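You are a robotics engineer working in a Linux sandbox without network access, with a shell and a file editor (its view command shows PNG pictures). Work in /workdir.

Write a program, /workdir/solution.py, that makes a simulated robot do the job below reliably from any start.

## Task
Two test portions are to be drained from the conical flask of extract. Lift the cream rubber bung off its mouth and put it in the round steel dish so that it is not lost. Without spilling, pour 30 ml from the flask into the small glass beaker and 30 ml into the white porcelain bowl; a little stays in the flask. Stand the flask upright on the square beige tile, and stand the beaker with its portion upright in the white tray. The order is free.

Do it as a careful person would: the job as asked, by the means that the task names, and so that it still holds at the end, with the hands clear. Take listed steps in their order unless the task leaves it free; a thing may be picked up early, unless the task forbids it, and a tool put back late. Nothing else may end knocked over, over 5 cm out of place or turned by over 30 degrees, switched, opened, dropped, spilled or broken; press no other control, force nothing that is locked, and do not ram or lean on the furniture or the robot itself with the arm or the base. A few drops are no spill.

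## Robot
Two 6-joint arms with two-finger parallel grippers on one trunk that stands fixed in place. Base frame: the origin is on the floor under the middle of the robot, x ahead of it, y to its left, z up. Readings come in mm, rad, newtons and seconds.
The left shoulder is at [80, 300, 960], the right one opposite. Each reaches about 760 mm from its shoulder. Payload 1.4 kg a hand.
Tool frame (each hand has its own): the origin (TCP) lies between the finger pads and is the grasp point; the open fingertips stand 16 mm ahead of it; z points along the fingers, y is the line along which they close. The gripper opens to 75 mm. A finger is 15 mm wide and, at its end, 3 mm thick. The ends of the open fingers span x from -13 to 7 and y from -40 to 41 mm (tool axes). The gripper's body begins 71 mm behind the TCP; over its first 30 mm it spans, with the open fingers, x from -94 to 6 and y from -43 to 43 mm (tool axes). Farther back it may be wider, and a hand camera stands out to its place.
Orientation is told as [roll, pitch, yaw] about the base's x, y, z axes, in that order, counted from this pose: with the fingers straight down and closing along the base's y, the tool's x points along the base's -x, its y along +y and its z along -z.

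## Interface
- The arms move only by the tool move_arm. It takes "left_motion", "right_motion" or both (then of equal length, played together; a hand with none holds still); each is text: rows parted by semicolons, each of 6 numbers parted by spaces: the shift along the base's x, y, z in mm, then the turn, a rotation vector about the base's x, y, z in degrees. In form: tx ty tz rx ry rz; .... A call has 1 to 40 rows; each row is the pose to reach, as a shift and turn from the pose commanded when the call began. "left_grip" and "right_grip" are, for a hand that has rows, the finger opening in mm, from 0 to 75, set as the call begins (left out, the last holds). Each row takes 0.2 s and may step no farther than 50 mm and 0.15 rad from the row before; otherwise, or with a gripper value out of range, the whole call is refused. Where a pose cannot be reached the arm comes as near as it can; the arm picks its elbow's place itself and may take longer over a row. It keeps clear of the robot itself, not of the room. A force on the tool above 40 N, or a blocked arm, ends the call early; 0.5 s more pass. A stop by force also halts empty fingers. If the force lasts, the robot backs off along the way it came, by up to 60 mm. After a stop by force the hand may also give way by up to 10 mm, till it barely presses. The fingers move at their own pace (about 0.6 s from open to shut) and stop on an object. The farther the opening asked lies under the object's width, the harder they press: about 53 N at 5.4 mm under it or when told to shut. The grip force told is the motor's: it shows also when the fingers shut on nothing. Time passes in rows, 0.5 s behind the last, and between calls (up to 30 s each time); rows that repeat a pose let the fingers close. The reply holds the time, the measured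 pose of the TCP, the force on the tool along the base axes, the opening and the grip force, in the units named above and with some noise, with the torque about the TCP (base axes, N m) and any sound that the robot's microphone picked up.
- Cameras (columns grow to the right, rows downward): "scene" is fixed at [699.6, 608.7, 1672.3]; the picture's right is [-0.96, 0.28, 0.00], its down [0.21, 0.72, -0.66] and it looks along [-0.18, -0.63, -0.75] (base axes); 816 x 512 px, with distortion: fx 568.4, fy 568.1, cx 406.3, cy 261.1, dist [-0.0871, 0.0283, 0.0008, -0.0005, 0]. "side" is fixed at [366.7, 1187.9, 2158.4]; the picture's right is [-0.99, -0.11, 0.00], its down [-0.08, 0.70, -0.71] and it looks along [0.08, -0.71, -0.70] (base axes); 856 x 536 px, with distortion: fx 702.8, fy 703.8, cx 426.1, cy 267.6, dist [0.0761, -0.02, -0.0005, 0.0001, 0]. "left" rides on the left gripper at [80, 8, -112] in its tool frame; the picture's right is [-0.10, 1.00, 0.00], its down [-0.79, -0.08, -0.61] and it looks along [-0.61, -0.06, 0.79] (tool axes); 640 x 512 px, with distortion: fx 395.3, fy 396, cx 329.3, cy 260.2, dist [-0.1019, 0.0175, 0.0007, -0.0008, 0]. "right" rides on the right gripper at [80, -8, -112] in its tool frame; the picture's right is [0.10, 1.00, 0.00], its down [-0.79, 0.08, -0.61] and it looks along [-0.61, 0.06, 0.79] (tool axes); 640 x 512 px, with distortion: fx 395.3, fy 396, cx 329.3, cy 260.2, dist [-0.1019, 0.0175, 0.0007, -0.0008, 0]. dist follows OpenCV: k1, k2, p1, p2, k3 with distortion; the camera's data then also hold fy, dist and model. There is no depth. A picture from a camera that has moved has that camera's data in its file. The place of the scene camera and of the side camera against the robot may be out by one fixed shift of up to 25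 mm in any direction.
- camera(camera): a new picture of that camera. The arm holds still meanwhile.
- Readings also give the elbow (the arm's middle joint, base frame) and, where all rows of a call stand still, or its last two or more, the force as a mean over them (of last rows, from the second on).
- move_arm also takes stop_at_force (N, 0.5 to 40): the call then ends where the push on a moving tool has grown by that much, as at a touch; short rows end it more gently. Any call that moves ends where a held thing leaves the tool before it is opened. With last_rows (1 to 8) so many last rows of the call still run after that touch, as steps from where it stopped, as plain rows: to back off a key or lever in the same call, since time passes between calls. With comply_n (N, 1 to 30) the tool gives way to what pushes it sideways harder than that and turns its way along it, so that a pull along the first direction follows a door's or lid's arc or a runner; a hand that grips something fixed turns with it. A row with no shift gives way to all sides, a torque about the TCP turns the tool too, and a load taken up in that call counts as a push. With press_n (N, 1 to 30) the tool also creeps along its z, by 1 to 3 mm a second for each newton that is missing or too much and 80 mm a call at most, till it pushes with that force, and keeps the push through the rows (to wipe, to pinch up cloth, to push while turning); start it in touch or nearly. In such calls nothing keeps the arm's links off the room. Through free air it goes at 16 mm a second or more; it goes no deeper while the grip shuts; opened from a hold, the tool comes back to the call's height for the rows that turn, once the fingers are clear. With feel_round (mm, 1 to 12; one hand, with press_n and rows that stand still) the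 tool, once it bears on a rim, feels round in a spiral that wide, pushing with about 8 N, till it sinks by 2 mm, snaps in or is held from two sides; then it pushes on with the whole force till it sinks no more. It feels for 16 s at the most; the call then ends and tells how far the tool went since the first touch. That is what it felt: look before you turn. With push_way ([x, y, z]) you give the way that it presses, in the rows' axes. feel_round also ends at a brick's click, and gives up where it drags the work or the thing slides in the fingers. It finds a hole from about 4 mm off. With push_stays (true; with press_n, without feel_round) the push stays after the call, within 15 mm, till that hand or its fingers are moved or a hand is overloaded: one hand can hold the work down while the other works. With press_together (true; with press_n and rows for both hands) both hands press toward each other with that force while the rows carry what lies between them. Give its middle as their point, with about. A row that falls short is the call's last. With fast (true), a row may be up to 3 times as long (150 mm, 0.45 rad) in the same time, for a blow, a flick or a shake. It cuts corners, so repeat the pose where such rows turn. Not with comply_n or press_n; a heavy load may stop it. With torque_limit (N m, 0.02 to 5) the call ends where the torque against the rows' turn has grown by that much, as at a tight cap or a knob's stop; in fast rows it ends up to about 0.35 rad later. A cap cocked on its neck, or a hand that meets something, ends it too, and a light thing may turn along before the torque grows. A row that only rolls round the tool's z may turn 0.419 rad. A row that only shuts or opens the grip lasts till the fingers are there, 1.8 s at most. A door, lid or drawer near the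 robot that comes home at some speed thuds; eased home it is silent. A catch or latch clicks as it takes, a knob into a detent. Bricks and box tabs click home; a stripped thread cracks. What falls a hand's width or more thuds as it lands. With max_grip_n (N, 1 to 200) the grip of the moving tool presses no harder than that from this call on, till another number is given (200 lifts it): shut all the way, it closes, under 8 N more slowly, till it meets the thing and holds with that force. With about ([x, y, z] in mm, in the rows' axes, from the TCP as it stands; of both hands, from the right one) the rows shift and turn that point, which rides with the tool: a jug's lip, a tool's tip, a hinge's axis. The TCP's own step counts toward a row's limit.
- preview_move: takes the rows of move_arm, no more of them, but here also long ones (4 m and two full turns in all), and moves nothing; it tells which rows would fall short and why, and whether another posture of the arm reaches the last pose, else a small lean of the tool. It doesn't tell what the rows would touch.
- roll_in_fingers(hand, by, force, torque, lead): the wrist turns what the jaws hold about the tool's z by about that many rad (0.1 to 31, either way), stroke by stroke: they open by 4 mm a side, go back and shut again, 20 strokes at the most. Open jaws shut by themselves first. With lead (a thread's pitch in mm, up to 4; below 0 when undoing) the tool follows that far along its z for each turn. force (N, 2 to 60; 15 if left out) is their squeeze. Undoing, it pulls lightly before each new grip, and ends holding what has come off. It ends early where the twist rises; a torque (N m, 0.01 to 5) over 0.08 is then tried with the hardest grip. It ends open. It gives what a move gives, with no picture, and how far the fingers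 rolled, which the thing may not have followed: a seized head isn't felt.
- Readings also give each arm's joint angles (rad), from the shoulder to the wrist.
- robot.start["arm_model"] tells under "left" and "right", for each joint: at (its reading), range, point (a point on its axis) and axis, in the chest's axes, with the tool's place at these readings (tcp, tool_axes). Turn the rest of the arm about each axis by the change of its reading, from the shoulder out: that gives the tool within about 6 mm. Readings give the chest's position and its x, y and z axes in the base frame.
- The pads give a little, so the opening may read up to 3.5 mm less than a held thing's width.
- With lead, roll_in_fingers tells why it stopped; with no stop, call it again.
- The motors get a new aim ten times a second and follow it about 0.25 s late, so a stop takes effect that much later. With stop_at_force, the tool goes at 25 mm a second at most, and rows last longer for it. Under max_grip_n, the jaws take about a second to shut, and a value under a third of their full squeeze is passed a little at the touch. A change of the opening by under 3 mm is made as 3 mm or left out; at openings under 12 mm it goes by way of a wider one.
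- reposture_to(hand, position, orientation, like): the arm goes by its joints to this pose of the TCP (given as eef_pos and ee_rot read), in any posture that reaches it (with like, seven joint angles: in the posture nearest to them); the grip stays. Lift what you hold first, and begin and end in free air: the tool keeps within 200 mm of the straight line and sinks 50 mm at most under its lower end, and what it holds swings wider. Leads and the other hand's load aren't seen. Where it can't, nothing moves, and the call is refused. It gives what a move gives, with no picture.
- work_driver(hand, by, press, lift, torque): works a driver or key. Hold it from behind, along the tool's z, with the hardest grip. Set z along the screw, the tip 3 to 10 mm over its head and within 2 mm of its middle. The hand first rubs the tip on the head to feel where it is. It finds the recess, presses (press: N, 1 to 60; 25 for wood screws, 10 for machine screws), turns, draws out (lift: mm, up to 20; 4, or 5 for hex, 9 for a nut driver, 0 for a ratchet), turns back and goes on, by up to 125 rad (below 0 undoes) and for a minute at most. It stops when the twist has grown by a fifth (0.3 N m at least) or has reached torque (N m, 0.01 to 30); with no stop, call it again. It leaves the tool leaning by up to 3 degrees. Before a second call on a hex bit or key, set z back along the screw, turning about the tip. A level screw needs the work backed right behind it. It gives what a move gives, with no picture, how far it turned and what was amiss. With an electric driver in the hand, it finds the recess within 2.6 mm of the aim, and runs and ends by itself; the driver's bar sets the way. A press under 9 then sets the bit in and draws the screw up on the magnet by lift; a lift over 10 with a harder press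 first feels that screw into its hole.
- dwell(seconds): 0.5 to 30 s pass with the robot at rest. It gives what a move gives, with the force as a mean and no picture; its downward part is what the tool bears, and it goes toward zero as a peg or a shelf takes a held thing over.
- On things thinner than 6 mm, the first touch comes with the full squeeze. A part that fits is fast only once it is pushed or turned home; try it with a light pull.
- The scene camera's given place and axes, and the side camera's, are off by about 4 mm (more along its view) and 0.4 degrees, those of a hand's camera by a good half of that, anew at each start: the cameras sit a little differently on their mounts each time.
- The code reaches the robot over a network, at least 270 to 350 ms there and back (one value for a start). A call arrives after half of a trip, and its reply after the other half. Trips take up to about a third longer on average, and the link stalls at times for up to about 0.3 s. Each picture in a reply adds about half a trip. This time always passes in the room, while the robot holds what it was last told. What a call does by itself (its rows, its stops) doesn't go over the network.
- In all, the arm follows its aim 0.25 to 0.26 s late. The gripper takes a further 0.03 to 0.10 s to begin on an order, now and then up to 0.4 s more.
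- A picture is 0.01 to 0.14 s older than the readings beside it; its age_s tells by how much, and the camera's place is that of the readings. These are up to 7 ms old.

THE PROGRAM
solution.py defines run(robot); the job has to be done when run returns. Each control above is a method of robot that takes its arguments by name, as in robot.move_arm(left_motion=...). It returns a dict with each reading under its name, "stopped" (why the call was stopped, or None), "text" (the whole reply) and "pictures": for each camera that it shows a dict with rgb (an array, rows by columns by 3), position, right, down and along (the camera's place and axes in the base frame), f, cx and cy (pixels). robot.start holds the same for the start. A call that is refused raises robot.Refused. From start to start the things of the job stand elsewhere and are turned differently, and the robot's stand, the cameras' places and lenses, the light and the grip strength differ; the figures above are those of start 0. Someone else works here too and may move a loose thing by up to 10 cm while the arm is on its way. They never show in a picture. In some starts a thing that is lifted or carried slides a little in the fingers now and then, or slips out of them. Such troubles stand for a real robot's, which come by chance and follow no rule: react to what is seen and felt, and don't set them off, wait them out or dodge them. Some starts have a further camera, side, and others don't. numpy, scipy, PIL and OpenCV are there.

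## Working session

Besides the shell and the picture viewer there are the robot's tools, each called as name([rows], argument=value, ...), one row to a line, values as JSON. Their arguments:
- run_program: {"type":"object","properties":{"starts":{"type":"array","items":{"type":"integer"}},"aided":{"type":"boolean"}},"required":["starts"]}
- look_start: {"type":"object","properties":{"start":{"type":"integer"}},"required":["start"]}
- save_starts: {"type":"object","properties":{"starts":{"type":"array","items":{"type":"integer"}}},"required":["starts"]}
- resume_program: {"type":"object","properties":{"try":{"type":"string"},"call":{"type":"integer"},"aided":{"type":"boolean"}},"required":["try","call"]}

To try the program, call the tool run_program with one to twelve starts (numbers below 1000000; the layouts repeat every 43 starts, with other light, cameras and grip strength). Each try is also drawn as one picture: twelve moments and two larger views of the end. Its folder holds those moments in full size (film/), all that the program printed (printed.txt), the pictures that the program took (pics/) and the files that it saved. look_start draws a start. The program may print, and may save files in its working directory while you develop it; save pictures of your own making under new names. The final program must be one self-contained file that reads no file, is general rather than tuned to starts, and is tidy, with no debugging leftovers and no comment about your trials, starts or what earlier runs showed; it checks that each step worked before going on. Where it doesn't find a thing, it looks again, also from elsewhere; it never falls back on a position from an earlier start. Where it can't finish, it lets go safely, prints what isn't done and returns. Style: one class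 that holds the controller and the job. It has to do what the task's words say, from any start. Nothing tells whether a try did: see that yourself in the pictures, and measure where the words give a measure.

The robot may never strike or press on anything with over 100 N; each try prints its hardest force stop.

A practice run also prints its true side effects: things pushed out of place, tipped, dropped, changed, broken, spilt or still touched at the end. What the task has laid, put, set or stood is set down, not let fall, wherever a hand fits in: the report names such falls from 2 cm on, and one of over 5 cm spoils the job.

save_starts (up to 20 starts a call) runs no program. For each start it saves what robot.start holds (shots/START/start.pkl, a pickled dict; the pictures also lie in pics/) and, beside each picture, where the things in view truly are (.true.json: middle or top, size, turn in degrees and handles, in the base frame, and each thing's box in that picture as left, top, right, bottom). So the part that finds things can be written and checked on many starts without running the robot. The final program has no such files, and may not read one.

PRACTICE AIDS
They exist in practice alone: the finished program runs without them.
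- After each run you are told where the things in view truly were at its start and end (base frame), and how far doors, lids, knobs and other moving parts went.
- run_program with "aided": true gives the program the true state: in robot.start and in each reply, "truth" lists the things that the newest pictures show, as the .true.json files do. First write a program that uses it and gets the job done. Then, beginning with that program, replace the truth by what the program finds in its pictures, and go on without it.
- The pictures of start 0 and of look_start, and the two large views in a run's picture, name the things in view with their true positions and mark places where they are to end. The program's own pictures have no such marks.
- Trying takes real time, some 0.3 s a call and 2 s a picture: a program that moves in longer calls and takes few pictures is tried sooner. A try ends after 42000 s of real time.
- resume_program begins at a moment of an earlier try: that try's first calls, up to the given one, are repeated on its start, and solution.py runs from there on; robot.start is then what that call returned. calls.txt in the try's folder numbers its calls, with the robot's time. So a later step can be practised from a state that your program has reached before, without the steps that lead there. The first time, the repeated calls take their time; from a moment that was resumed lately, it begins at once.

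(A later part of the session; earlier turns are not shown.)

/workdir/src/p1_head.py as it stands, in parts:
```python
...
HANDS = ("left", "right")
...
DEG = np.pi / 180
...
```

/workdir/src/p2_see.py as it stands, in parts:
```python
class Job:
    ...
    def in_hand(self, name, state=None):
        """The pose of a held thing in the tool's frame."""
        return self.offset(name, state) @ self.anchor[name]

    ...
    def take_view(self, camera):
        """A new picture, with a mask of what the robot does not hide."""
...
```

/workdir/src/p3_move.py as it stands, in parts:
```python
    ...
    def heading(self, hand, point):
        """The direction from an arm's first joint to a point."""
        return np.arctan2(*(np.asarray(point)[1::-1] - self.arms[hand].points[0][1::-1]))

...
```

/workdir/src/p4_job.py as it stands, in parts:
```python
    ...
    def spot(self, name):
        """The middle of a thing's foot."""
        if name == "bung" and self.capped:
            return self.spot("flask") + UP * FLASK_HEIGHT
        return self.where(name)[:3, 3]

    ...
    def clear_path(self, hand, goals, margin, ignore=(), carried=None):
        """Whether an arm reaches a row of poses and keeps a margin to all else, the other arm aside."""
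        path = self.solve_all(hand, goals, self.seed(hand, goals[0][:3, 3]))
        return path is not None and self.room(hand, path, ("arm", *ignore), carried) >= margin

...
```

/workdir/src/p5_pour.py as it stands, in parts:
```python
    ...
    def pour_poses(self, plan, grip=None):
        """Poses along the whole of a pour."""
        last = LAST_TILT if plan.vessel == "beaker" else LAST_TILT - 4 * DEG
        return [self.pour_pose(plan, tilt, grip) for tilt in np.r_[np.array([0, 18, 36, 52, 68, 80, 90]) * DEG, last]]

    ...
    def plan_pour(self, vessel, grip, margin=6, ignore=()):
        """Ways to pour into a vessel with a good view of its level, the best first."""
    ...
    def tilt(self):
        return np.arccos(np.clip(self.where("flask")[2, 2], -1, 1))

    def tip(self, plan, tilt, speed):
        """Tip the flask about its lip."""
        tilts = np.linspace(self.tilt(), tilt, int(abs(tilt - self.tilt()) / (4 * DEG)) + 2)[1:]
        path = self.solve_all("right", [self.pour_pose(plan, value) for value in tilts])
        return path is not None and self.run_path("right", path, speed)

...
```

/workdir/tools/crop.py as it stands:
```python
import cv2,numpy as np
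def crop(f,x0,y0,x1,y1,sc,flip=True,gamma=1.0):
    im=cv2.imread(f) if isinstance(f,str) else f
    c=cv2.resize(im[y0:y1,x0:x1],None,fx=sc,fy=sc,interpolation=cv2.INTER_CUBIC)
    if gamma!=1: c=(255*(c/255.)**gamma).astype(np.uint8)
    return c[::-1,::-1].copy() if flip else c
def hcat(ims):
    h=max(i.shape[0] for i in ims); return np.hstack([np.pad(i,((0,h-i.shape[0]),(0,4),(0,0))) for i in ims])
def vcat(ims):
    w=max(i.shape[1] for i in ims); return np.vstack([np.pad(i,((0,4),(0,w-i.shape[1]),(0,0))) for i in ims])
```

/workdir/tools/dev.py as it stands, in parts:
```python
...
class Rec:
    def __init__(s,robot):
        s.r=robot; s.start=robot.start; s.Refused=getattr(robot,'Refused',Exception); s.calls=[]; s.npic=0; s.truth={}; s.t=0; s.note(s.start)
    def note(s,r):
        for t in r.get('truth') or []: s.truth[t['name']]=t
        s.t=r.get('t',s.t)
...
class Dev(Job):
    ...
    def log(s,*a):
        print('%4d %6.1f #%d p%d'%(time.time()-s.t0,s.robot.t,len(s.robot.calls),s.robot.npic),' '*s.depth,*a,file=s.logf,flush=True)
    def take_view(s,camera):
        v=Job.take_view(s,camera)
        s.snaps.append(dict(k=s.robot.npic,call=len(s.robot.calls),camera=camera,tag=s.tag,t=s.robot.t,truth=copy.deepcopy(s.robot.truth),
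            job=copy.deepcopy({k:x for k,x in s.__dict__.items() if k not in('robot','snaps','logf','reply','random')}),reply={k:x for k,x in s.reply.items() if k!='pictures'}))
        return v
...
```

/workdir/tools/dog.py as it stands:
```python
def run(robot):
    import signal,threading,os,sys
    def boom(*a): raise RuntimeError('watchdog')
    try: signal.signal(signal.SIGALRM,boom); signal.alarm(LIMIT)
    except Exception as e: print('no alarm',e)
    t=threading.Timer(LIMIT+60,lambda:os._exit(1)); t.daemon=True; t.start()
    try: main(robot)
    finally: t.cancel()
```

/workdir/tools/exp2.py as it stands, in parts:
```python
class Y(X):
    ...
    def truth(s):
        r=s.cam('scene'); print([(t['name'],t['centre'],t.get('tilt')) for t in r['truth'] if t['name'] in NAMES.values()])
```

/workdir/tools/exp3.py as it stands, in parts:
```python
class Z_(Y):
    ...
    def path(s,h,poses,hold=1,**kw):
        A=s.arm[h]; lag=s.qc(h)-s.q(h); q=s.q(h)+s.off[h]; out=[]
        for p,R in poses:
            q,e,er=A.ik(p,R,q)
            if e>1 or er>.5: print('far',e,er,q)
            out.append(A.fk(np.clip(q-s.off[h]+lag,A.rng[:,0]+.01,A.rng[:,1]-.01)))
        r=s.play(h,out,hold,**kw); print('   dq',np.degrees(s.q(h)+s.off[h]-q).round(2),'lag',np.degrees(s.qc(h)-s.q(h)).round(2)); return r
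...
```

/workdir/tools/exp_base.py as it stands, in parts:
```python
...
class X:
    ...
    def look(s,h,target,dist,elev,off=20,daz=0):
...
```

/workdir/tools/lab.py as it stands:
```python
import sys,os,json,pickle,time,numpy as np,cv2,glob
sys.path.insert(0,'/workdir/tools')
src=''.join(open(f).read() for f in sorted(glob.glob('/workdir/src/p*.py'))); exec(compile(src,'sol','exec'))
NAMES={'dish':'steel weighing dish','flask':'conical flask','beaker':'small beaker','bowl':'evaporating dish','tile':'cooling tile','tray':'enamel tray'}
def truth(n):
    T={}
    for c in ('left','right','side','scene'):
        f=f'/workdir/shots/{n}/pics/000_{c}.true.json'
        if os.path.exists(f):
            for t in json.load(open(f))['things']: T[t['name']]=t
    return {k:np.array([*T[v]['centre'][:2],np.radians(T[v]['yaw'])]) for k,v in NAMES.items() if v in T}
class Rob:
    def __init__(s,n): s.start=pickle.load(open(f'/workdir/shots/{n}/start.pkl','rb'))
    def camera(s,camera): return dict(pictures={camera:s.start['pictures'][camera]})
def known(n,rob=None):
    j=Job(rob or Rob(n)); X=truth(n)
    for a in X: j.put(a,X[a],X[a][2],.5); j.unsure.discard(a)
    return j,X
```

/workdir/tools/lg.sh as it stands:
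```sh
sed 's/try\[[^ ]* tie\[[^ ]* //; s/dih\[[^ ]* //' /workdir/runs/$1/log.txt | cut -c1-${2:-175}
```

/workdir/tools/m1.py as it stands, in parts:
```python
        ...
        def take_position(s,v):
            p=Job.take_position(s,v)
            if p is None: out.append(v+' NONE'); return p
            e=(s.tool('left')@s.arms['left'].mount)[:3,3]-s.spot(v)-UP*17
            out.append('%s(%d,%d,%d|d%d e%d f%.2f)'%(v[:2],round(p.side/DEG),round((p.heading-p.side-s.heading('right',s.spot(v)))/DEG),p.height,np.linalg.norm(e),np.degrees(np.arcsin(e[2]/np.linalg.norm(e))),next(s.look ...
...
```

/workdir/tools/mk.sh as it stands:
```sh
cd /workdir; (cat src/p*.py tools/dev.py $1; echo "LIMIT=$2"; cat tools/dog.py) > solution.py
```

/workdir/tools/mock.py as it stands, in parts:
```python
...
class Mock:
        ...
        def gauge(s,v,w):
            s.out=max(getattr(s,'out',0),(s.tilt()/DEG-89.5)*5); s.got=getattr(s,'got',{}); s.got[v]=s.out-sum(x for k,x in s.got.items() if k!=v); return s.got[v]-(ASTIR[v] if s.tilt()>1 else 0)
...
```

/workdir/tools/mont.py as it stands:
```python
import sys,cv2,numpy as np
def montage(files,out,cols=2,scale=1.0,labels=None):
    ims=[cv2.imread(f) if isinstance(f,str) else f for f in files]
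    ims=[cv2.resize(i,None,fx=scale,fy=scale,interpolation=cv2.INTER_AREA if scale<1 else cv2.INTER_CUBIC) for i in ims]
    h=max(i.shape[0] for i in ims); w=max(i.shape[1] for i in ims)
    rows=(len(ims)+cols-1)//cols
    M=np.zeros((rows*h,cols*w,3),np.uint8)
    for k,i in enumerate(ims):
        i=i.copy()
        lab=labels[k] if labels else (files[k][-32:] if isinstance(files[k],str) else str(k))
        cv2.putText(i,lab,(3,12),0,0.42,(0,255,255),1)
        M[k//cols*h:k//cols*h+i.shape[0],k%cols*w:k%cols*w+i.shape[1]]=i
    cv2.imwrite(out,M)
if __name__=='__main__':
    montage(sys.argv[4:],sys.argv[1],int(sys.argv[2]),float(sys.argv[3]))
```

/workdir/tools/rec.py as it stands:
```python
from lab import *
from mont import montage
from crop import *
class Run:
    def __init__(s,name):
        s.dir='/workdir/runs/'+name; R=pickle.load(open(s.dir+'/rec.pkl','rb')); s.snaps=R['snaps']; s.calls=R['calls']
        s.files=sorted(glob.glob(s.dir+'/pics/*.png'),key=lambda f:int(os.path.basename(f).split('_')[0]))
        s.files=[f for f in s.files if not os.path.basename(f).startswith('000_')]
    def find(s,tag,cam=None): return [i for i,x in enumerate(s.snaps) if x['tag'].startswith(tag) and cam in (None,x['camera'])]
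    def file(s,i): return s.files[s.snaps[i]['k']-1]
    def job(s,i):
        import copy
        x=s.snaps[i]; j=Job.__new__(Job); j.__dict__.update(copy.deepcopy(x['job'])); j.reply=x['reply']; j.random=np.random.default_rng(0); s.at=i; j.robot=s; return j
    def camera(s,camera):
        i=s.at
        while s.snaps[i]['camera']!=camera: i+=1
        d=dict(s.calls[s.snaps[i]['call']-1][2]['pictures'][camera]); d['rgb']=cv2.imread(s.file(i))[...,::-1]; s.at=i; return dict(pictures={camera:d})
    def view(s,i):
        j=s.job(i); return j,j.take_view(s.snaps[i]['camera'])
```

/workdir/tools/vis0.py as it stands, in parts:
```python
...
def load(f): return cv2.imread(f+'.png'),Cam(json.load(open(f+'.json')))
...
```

```bash
cd /workdir; export OMP_NUM_THREADS=1 OPENBLAS_NUM_THREADS=1
cat > tools/res.py <<'EOF'
def restore(j,run,snap):
    x=pickle.load(open(f'/workdir/runs/{run}/rec.pkl','rb'))['snaps'][snap]
    j.__dict__.update({k:v for k,v in x['job'].items() if k not in('t0','depth','tag')})
EOF
cat > tools/x_e1.py <<'EOF'
def plans_at(j,height,sides):
    def pour_plans(vessel,grip,margin=6,ignore=()):
        for side in sides:
            for turn in (0,20,-20,40,-40,60):
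                plan=SimpleNamespace(vessel=vessel,heading=j.heading('right',j.spot(vessel))+(side+turn)*DEG,side=side*DEG,height=height)
                if j.clear_path('right',j.pour_poses(plan,grip),2,ignore,('flask',grip)): yield plan
    j.pour_plans=pour_plans
def film(j,n,tag):
    j.tag=tag
    for k in range(n): j.take_view('left' if k%3<2 else 'right')
    j.log(tag,len(j.snaps),'tilt %.1f/%s'%(j.tilt()/DEG,j.robot.truth[NAMES['flask']].get('tilt'))); j.tag=''
def script(j):
    restore(j,'012_start15',45); j.look('right')
    plans_at(j,9,(40,50)); plan=j.take_position('beaker')
    j.tip(plan,62*DEG,18); j.look(*HANDS); j.tip(plan,76*DEG,10); j.look(*HANDS)
    for t,n in ((85,3),(92,5),(95,5),(98,5),(101,5),(104,4)):
        j.tip(plan,t*DEG,10); film(j,n,'film  %d'%t)
    j.tip(plan,70*DEG,18); j.tip(plan,0,22); j.look(*HANDS); j.gauge('beaker',2)
EOF
bash tools/mk.sh "tools/res.py tools/x_e1.py" 2400
cat > /tmp/a.py <<'EOF'
import sys; sys.path.insert(0,'/workdir/tools')
from rec import *
exec(open('/workdir/tools/x_e1.py').read())
R=Run('012_start15'); j=R.job(45); plans_at(j,9,(40,50)); print(j.plan_pour('beaker',j.in_hand('flask')))
EOF
python /tmp/a.py
```

```text
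[namespace(vessel='beaker', heading=np.float64(2.304074015948413), side=0.8726646259971648, height=9)]
```

resume_program(try="012_start15", call=75, aided=true)

```text
start 15: the program crashed; ended at 122 s after 0 calls; force stops 0; side effects: flask is still touched; picture: runs/013_start15/film.png
truly, at the start (base frame, mm): rubber bung middle [690.0, 70.0, 939.0], turned -40.0 degrees; steel weighing dish middle [481.0, -187.0, 805.0], turned 154.0 degrees; conical flask middle [691.0, 69.0, 857.0], turned -40.0 degrees; small beaker middle [540.0, 133.0, 824.0], turned 97.0 degrees; evaporating dish middle [496.0, 11.0, 805.0], turned -68.0 degrees; cooling tile middle [668.0, -137.0, 794.0], turned -142.0 degrees; enamel tray middle [650.0, 270.0, 799.0], turned 0.0 degrees; moisture analyser power switch middle [676.0, 440.0, 833.0], turned to -0.0 degrees (shut 0.0, open 24.0); moisture analyser stop key middle [697.0, 445.0, 865.0], slid to -0.0 (shut 0.0, open 3.0); moisture analyser start key middle [720.0, 445.0, 865.0], slid to -0.0 (shut 0.0, open 3.0); weighing left drawer middle [625.0, 377.0, 576.0], slid to 0.0 (shut 0.0, open 360.0)
truly, at the end (base frame, mm): rubber bung middle [471.0, -192.0, 805.0], turned -52.0 degrees; steel weighing dish middle [480.0, -189.0, 805.0], turned 155.0 degrees; conical flask middle [683.0, 64.0, 884.0], turned -40.0 degrees; small beaker middle [540.0, 133.0, 824.0], turned 97.0 degrees; evaporating dish middle [496.0, 11.0, 805.0], turned -68.0 degrees; cooling tile middle [668.0, -137.0, 794.0], turned -142.0 degrees; enamel tray middle [650.0, 270.0, 799.0], turned 0.0 degrees; weighing right drawer middle [625.0, -18.0, 576.0], slid to 0.0 (shut 0.0, open 360.0); field soil clod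 middle [1001.0, 200.0, 797.0], turned 0.0 degrees; moisture analyser stop key middle [697.0, 445.0, 865.0], slid to -0.0 (shut 0.0, open 3.0); moisture analyser power switch middle [676.0, 440.0, 833.0], turned to -0.0 degrees (shut 0.0, open 24.0); clipboard middle [1000.0, -70.0, 797.0], turned -86.0 degrees; moisture analyser start key middle [720.0, 445.0, 865.0], slid to -0.0 (shut 0.0, open 3.0)
truly, parts that move: moisture analyser power switch turns from 0 (shut) to 24 (open) degrees: -0 at the start, -0 to -0 on the way, -0 at the end; moisture analyser stop key slides from 0 (shut) to 3 (open) mm: -0 at the start, -0 to -0 on the way, -0 at the end; moisture analyser start key slides from 0 (shut) to 3 (open) mm: -0 at the start, -0 to -0 on the way, -0 at the end; weighing left drawer slides from 0 (shut) to 360 (open) mm: 0 at the start, 0 to 0 on the way, 0 at the end; weighing right drawer slides from 0 (shut) to 360 (open) mm: 0 at the start, 0 to 0 on the way, 0 at the end
Traceback (most recent call last):
  File "solution.py", line 1756, in run
    try: main(robot)
         ~~~~^^^^^^^
  File "solution.py", line 1724, in main
    job=(WRAP(Dev) if 'WRAP' in globals() else Dev)(Rec(robot))
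  File "solution.py", line 1670, in __init__
    Job.__init__(s,robot); s.snaps=[]; s.logf=open('log.txt','w'); s.t0=time.time(); s.depth=0; s.tag=''
    ~~~~~~~~~~~~^^^^^^^^^
  File "solution.py", line 534, in __init__
    self.arms = {hand: make_arm(robot.start, hand) for hand in HANDS}
                       ~~~~~~~~^^^^^^^^^^^^^^^^^^^
  File "solution.py", line 155, in make_arm
    mount = np.linalg.inv(read_pose(start, hand)) @ camera_pose(start["pictures"][hand])
                                                                ~~~~~~~~~~~~~~~~~^^^^^^
KeyError: 'left'
```

```bash
cd /workdir; export OMP_NUM_THREADS=1 OPENBLAS_NUM_THREADS=1
python - <<'EOF'
s=open('tools/dev.py').read()
s=s.replace("s.t=0; s.note(s.start)\n","s.t=0; s.note(s.start)\n        if len(s.start.get('pictures',{}))<3: s.start=pickle.load(open('/workdir/shots/0/start.pkl','rb'))\n")
open('tools/dev.py','w').write(s)
EOF
bash tools/mk.sh "tools/res.py tools/x_e1.py" 2400; python -c "exec(open('solution.py').read())"
```

```text
(no output)
```

resume_program(try="012_start15", call=75, aided=true)

```text
start 15: the program crashed; ended at 204 s after 67 calls; force stops 0; side effects: flask is still touched; picture: runs/014_start15/film.png
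truly, at the start (base frame, mm): rubber bung middle [690.0, 70.0, 939.0], turned -40.0 degrees; steel weighing dish middle [481.0, -187.0, 805.0], turned 154.0 degrees; conical flask middle [691.0, 69.0, 857.0], turned -40.0 degrees; small beaker middle [540.0, 133.0, 824.0], turned 97.0 degrees; evaporating dish middle [496.0, 11.0, 805.0], turned -68.0 degrees; cooling tile middle [668.0, -137.0, 794.0], turned -142.0 degrees; enamel tray middle [650.0, 270.0, 799.0], turned 0.0 degrees; moisture analyser power switch middle [676.0, 440.0, 833.0], turned to -0.0 degrees (shut 0.0, open 24.0); moisture analyser stop key middle [697.0, 445.0, 865.0], slid to -0.0 (shut 0.0, open 3.0); moisture analyser start key middle [720.0, 445.0, 865.0], slid to -0.0 (shut 0.0, open 3.0); weighing left drawer middle [625.0, 377.0, 576.0], slid to 0.0 (shut 0.0, open 360.0)
truly, at the end (base frame, mm): rubber bung middle [471.0, -192.0, 805.0], turned -52.0 degrees; steel weighing dish middle [480.0, -189.0, 805.0], turned 155.0 degrees; conical flask middle [559.0, 115.0, 971.0], turned 12.0 degrees; small beaker middle [540.0, 133.0, 824.0], turned 97.0 degrees; evaporating dish middle [496.0, 11.0, 805.0], turned -68.0 degrees; cooling tile middle [668.0, -137.0, 794.0], turned -142.0 degrees; enamel tray middle [650.0, 270.0, 799.0], turned 0.0 degrees; moisture analyser power switch middle [676.0, 440.0, 833.0], turned to -0.0 degrees (shut 0.0, open 24.0); moisture analyser stop key middle [697.0, 445.0, 865.0], slid to -0.0 (shut 0.0, open 3.0); moisture analyser start key middle [720.0, 445.0, 865.0], slid to -0.0 (shut 0.0, open 3.0); moisture analyser lid middle [857.0, 500.0, 913.0], turned to -0.0 degrees (shut 0.0, open 85.0); moisture analyser middle [845.0,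 500.0, 858.0], turned -90.0 degrees
truly, parts that move: moisture analyser power switch turns from 0 (shut) to 24 (open) degrees: -0 at the start, -0 to -0 on the way, -0 at the end; moisture analyser stop key slides from 0 (shut) to 3 (open) mm: -0 at the start, -0 to -0 on the way, -0 at the end; moisture analyser start key slides from 0 (shut) to 3 (open) mm: -0 at the start, -0 to -0 on the way, -0 at the end; weighing left drawer slides from 0 (shut) to 360 (open) mm: 0 at the start, 0 to 0 on the way, 0 at the end; weighing right drawer slides from 0 (shut) to 360 (open) mm: 0 at the start, 0 to 0 on the way, 0 at the end; moisture analyser lid turns from 0 (shut) to 85 (open) degrees: -0 at the start, -0 to -0 on the way, -0 at the end
Traceback (most recent call last):
  File "solution.py", line 1757, in run
    try: main(robot)
         ~~~~^^^^^^^
  File "solution.py", line 1728, in main
    finally: job.log('end'); job.save()
                             ~~~~~~~~^^
  File "solution.py", line 1707, in save
    def save(s): pickle.dump(dict(snaps=s.snaps,calls=s.robot.calls),open('rec.pkl','wb'))
                 ~~~~~~~~~~~^^^^^^^^^^^^^^^^^^^^^^^^^^^^^^^^^^^^^^^^^^^^^^^^^^^^^^^^^^^^^^
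AttributeError: Can't get local object 'plans_at.<locals>.pour_plans'
```

```bash
cd /workdir; export OMP_NUM_THREADS=1 OPENBLAS_NUM_THREADS=1
sed -i "s/if k not in('robot','snaps','logf','reply','random')})/if k not in('robot','snaps','logf','reply','random') and not callable(x)})/" tools/dev.py
bash tools/lg.sh 014_start15 130 | grep -v "tip ->"; ls runs/014_start15/pics/*.png | xargs -n1 basename | tr '\n' ' ' | sed 's/.png//g'
```

```text
   5  122.1 #3 p3  look r  bol[-1,-1,-2] flk[-333,-367,-20] tilt 75.2/1 ber[-1,-2,-1] | try 0.59 tie 0.60 bol 0.91 flk 0.14 ber 0.
  12  127.8 #4 p3   travel left -> True [315, 281, 1038] dip 44 w 75.0 err [15.2, 3.5, -16.6] 9.0
  25  134.8 #5 p3   travel right -> True [558, 106, 1014] dip 17 w 36.9 err [-1.0, 0.8, -4.0] 0.4
  33  134.8 #9 p7   look lr  bol[-2,-3,-3] flk[-4,-3,-1] tilt 1.2/1 ber[-2,-4,-2] | try 0.77 tie 0.76 bol 0.86 flk 0.67 ber 0.78 d
  42  142.0 #10 p7   travel left -> True [502, 276, 971] dip 57 w 75.0 err [-0.5, 0.3, -0.0] 0.2
  49  142.0 #14 p11   look lr  bol[-3,-2,-3] flk[-4,-2,-1] tilt 1.2/1 ber[-3,-3,-2] | try 0.79 tie 0.54 bol 0.92 flk 0.60 ber 0.66
  49  142.0 #14 p11  take_position beaker -> . (vessel='beaker', heading=(2.3040499806959347), side=0.8726646259971648, height=9)
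  67  150.5 #19 p15  look lr  bol[-4,-3,-3] flk[-3,-3,-1] tilt 61.8/61 ber[-3,-4,-2] | try 0.73 tie 0.75 bol 0.92 flk 0.63 ber 0.7
  81  156.5 #24 p19  look lr  bol[-4,-3,-4] flk[-4,-2,-3] tilt 76.2/75 ber[-3,-3,-2] | try 0.78 tie 0.79 bol 0.80 flk 0.62 ber 0.7
 132  161.9 #28 p22  film  85 22 tilt 85.0/84
 272  166.0 #34 p27  film  92 27 tilt 92.1/91
 458  170.7 #40 p32  film  95 32 tilt 95.0/94
 595  175.6 #46 p37  film  98 37 tilt 98.3/97
 700  180.3 #52 p42  film  101 42 tilt 101.1/100
 772  185.1 #57 p46  film  104 46 tilt 104.4/103
 848  196.4 #63 p50  look lr  bol[-4,-3,-4] flk[-5,0,-1] tilt 1.0/1 ber[-3,-3,-2] | try 0.82 tie 0.55 bol 0.92 flk 0.53 ber 0.47 d
 859  202.2 #67 p53  GAUGE beaker tilt 1.0/1 [0.0, 47.9, 0.0] snap 50
 859  202.2 #67 p53  end
095_right 096_scene 097_side 098_right 102_scene 103_side 104_left 105_right 107_scene 108_side 109_left 110_right 113_scene 114_side 115_left 116_right 118_scene 119_side 120_left 121_right 123_left 124_left 125_right 128_left 129_left 130_right 131_left 132_left 134_left 135_left 136_right 137_left 138_left 141_left 142_left 143_right 144_left 145_left 147_left 148_left 149_right 150_left 151_left 154_left 155_left 156_right 157_left 161_scene 162_side 163_left 164_right 166_left 167_left 168_left 
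```

```bash
cd /workdir/tools; echo "    j.reply=x['reply']" >> res.py; cat > /tmp/a.py <<'EOF'
import sys; sys.path.insert(0,'/workdir/tools')
from rec import *
d='/workdir/runs/014_start15/pics/'; N=['124','128','129','134','135','138','141','147','154','167']
ims=[cv2.imread(d+n+'_left.png')[::-1,::-1] for n in N]
ims=[(255*(cv2.resize(i[250:500,230:410],None,fx=1.45,fy=1.45,interpolation=cv2.INTER_CUBIC)/255.)**.65).astype(np.uint8) for i in ims]
montage(ims,'/workdir/view/a.png',5,1.0,N)
ims=[(255*(cv2.imread(d+n+'_right.png')/255.)**.65).astype(np.uint8) for n in ('130','143')]
montage(ims,'/workdir/view/b.png',2,1.0,['130','143'])
EOF
python /tmp/a.py
```

```text
(no output)
```

View /workdir/view/a.png

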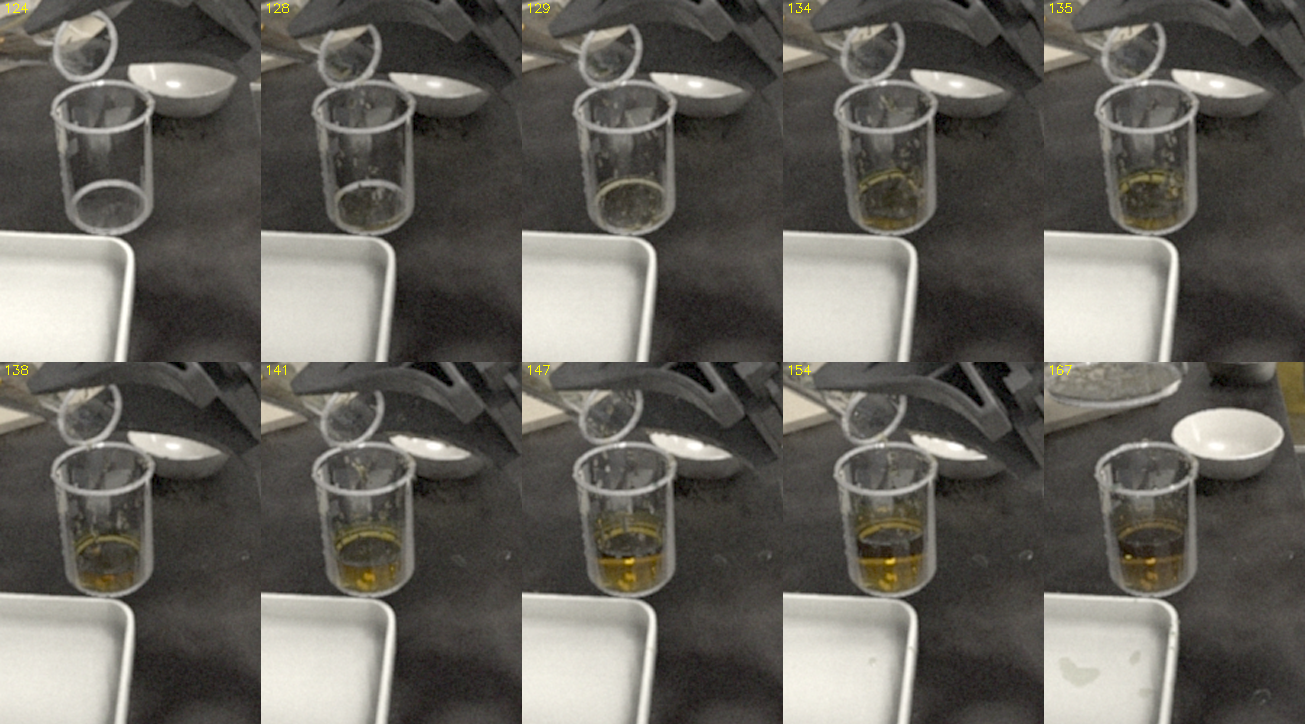

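View /workdir/view/b.png

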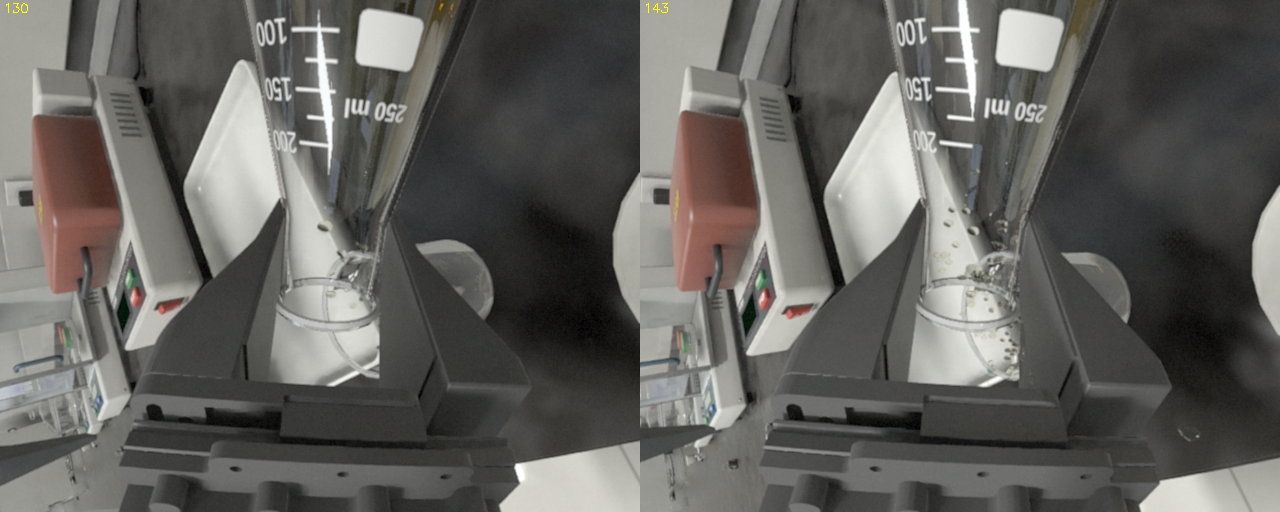

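```bash
cd /workdir/tools; export OMP_NUM_THREADS=1 OPENBLAS_NUM_THREADS=1
bash lg.sh 012_start31 175 | grep -E "grip|TROUBLE|pick|stand|lower|locate|shift|settle|slip" | sed 's/| try.* slip/slip/' | cut -c6-135 | head -40; cat > /tmp/a.py <<'EOF'
import sys; sys.path.insert(0,'/workdir/tools')
from rec import *
R=Run('012_start31'); last=None
for i,x in enumerate(R.snaps):
    T=x['truth']; d=np.subtract(T['rubber bung']['centre'],T['conical flask']['centre']).round()
    if last is None or np.abs(d-last).max()>1.5: print(i,x['t'],d,T['conical flask'].get('tilt'),T['rubber bung'].get('tilt')); last=d
for r in ('012_start1','012_start24','012_start13','012_start31'):
    R=Run(r); print(r,[(i,x['camera']) for i,x in enumerate(R.snaps) if x['job']['support']['beaker']=='tray'][:3])
EOF
python /tmp/a.py
```

```text
  53.4 #29 p20       settle left -> 0.9 [724, 137, 897] dip 18 w 75.0 err [-0.7, 0.4, -0.1] 0.3
  55.8 #30 p20      grip left -> 37.1 [724, 136, 897] dip 18 w 37.1
  60.8 #35 p23      look l  bol[-4,-2,-1] flk[-3,0,-1] tilt 1.1/1 ber[-4,-2,0] slip 0.4
  60.8 #35 p23     pick left flask -> True [716, 138, 932] dip 19 w 37.1
  66.4 #40 p27      look lr  bol[-4,-3,-1] flk[-4,-1,-1] tilt 1.0/1 ber[-4,-3,0] slip 0.4
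  72.5 #44 p30       look l  bol[-5,-3,-2] flk[-4,-1,-2] tilt 0.4/1 ber[-4,-3,-1] slip 0.6
  77.0 #45 p30       settle left -> 0.8 [646, 138, 905] dip 18 w 37.1 err [0.3, -0.5, -0.4] 0.3
  81.8 #47 p30       grip left -> 75.0 [645, 138, 897] dip 18 w 75.0
  85.4 #48 p30      lower left -> True [588, 153, 924] dip 19 w 75.0
  85.4 #48 p30     stand left -> True [588, 153, 924] dip 19 w 75.0
  95.3 #53 p33   shift_thing flask -> True 
 125.0 #72 p45     settle right -> 1.5 [653, 132, 939] dip 5 w 75.0 err [0.4, -0.8, 1.2] 0.3
 131.5 #73 p45    grip right -> 0.0 [653, 133, 943] dip 5 w 0.0
 133.3 #74 p45    grip right -> 74.9 [653, 133, 943] dip 5 w 74.9
 137.0 #75 p45   TROUBLE the fingers missed the bung
 163.4 #93 p57     settle right -> 1.2 [668, 148, 942] dip 5 w 74.9 err [-0.4, 0.7, -0.9] 0.3
 167.9 #94 p57    grip right -> 38.4 [666, 150, 944] dip 4 w 38.4
 172.9 #96 p57   TROUBLE the bung slipped out of the fingers
 174.8 #97 p57   grip right -> 74.8 [663, 143, 969] dip 5 w 74.8
 182.3 #102 p60   locate right bung -> True [527, 62, 922] dip 50 w 74.8
 210.1 #121 p72     settle right -> 1.0 [437, 71, 813] dip 55 w 74.8 err [0.5, -0.3, 0.3] 0.4
 216.8 #122 p72    grip right -> 0.0 [437, 72, 815] dip 55 w 0.0
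 218.8 #123 p72    grip right -> 74.8 [437, 72, 815] dip 55 w 74.8
 222.7 #124 p72   TROUBLE the fingers missed the bung
 229.4 #132 p78   locate right bung -> True [361, 8, 918] dip 58 w 74.8
 235.2 #136 p81   pick right bung -> False [511, 31, 1015] dip 50 w 74.8
 270.5 #159 p96     settle left -> 1.0 [480, 289, 834] dip 42 w 75.0 err [0.7, -0.6, 0.3] 0.1
 273.8 #160 p96    grip left -> 52.5 [480, 289, 833] dip 42 w 52.5
 279.0 #165 p99    look l  bol[-1,0,-1] flk[-2,2,0] ber[-1,-1,1] tilt 0.1/0 bug[-1,2,0] slip 0.0
 279.0 #165 p99   pick left beaker -> True [475, 289, 878] dip 42 w 52.5
 287.7 #170 p103    look lr  bol[-1,-1,-1] flk[-1,2,0] ber[4,6,-6] tilt 0.5/1 bug[-1,2,0] slip 0.0
 293.6 #174 p106     look l  bol[-1,0,0] flk[-1,2,1] ber[2,0,-1] tilt 0.4/0 bug[-1,2,1] slip 0.1
 301.0 #177 p106     settle left -> 5.5 [734, 388, 848] dip 42 w 52.5 err [0.1, 1.6, -5.3] 0.2
 306.4 #179 p106     grip left -> 75.0 [735, 391, 838] dip 41 w 75.0
 310.0 #180 p106    lower left tray -> True [688, 389, 883] dip 42 w 75.0
 310.0 #180 p106   stand left tray -> True [688, 389, 883] dip 42 w 75.0
 330.1 #198 p120   locate left beaker -> False [330, 286, 1024] dip 52 w 75.0
0 7.2 [ 0.  1. 82.] 0 0
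20 60.8 [ 2.  1. 82.] 1 1
27 72.5 [ 0.  2. 82.] 1 1
30 88.9 [ 1.  0. 82.] 0 0
45 142.3 [ 6.  4. 82.] 0 0
57 182.3 [10. 13. 82.] 0 0
012_start1 [(184, 'scene'), (185, 'side'), (186, 'left')]
012_start24 [(175, 'scene'), (176, 'side'), (177, 'left')]
012_start13 [(224, 'scene'), (225, 'side'), (226, 'left')]
012_start31 [(106, 'scene'), (107, 'side'), (108, 'left')]
```

```bash
cd /workdir/tools; export OMP_NUM_THREADS=1 OPENBLAS_NUM_THREADS=1
cat > /tmp/a.py <<'EOF'
import sys; sys.path.insert(0,'/workdir/tools')
from rec import *
R=Run('012_start31'); last=None
for i,x in enumerate(R.snaps):
    T=x['truth']; d=np.r_[T['conical flask']['centre'],T['rubber bung']['centre']].round()
    if last is None or np.abs(d-last).max()>1.5: print(i,x['t'],d); last=d
for k in (69,70,71,72,93): c=R.calls[k]; print(k+1,c[0],c[2].get('t'),c[2].get('right_eef_pos'),c[2].get('right_joint angles'),c[2].get('right_contact_force'),c[2].get('stopped'),[(a,b) for a,b in c[2].items() if 'sound' in a or 'heard' in a])
print(R.calls[72][1])
ims=[cv2.imread(R.file(i))[::-1,::-1] for i in (41,44,47)]+[cv2.imread(Run(r).file(i))[::-1,::-1] for r,i in (('012_start1',186),('012_start24',177),('012_start31',108))]
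montage([cv2.resize(i,None,fx=.66,fy=.66,interpolation=cv2.INTER_AREA) for i in ims[:3]]+[cv2.resize(i[270:480,190:452],(422,338)) for i in ims[3:]],'/workdir/view/a.png',3,1.0,['41','44','47','a','b','c'])
EOF
python /tmp/a.py;  bash lg.sh 012_start31 130 | awk '$2>100 && $2<126' | cut -c6-
```

```text
0 7.2 [733. 136. 857. 733. 137. 939.]
20 60.8 [723. 137. 888. 725. 138. 970.]
23 66.4 [649. 139. 899. 651. 140. 981.]
27 72.5 [657. 135. 867. 657. 137. 949.]
30 88.9 [660. 133. 857. 661. 133. 939.]
45 142.3 [672. 149. 857. 678. 153. 939.]
57 182.3 [679. 142. 857. 689. 155. 939.]
70 move_arm 121.7 [659.5, 123.0, 912.3] [0.606, 1.161, 0.0, 0.913, -0.318, 1.517, -0.045] [5.8, 3.6, -0.6] None []
71 move_arm 123.4 [658.5, 123.3, 911.0] [0.609, 1.157, 0.0, 0.93, -0.337, 1.529, -0.04] [6.4, 5.0, -2.8] None []
72 move_arm 125.0 [658.6, 124.8, 916.3] [0.609, 1.157, 0.0, 0.913, -0.321, 1.52, -0.044] [-0.1, 0.8, -1.9] None []
73 move_arm 131.5 [658.1, 126.1, 918.4] [0.611, 1.154, 0.0, 0.909, -0.318, 1.522, -0.049] [-0.4, 0.2, -1.4] None []
94 move_arm 167.9 [666.2, 145.0, 922.6] [0.625, 1.267, 0.0, 0.679, -0.215, 1.524, -0.037] [3.9, 2.9, -0.1] None []
{'right_motion': '0.000 0.000 0.000 0.000 0.000 0.000;0.000 0.000 0.000 0.000 0.000 0.000;0.000 0.000 0.000 0.000 0.000 0.000;0.000 0.000 0.000 0.000 0.000 0.000;0.000 0.000 0.000 0.000 0.000 0.000;0.000 0.000 0.000 0.000 0.000 0.000', 'right_grip': 0, 'max_grip_n': 20}
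 102.3 #54 p33     travel right -> True [527, 48, 980] dip 50 w 75.0 err [-1.4, 0.8, 6.0] 0.7
 102.3 #57 p36     look r  bol[-3,-1,-1] flk[-3,1,0] ber[-3,-2,0] | try 0.82 tie 0.74 bol 0.79 dih 0.76 flk 0.86 ber 0.69
 108.2 #58 p36     travel right -> True [603, 95, 958] dip 5 w 75.0 err [0.4, -0.6, 0.2] 0.2
 108.2 #61 p39     look r  bol[-2,-1,-1] flk[-2,1,0] ber[-2,-1,0] | try 0.92 tie 0.76 bol 0.69 dih 0.82 flk 0.80 ber 0.64
 113.5 #62 p39     straight right -> True [637, 119, 945] dip 5 w 75.0 err [0.9, 0.2, -2.4] 0.3
 113.5 #65 p42     look r  bol[-2,-1,-1] flk[-2,1,0] ber[-2,-1,0] | try 0.92 tie 0.71 bol 0.70 dih 0.79 flk 0.81 ber 0.67
 117.9 #66 p42     straight right -> True [654, 133, 942] dip 5 w 75.0 err [0.1, -1.5, -1.4] 0.2
 117.9 #69 p45     look r  bol[-2,-1,-1] flk[-2,1,0] ber[-2,-1,0] | try 0.91 tie 0.71 bol 0.69 dih 0.78 flk 0.82 ber 0.69
 125.0 #72 p45     settle right -> 1.5 [653, 132, 939] dip 5 w 75.0 err [0.4, -0.8, 1.2] 0.3
 125.0 #72 p45    reach_for right bung -> True [653, 132, 939] dip 5 w 75.0
```

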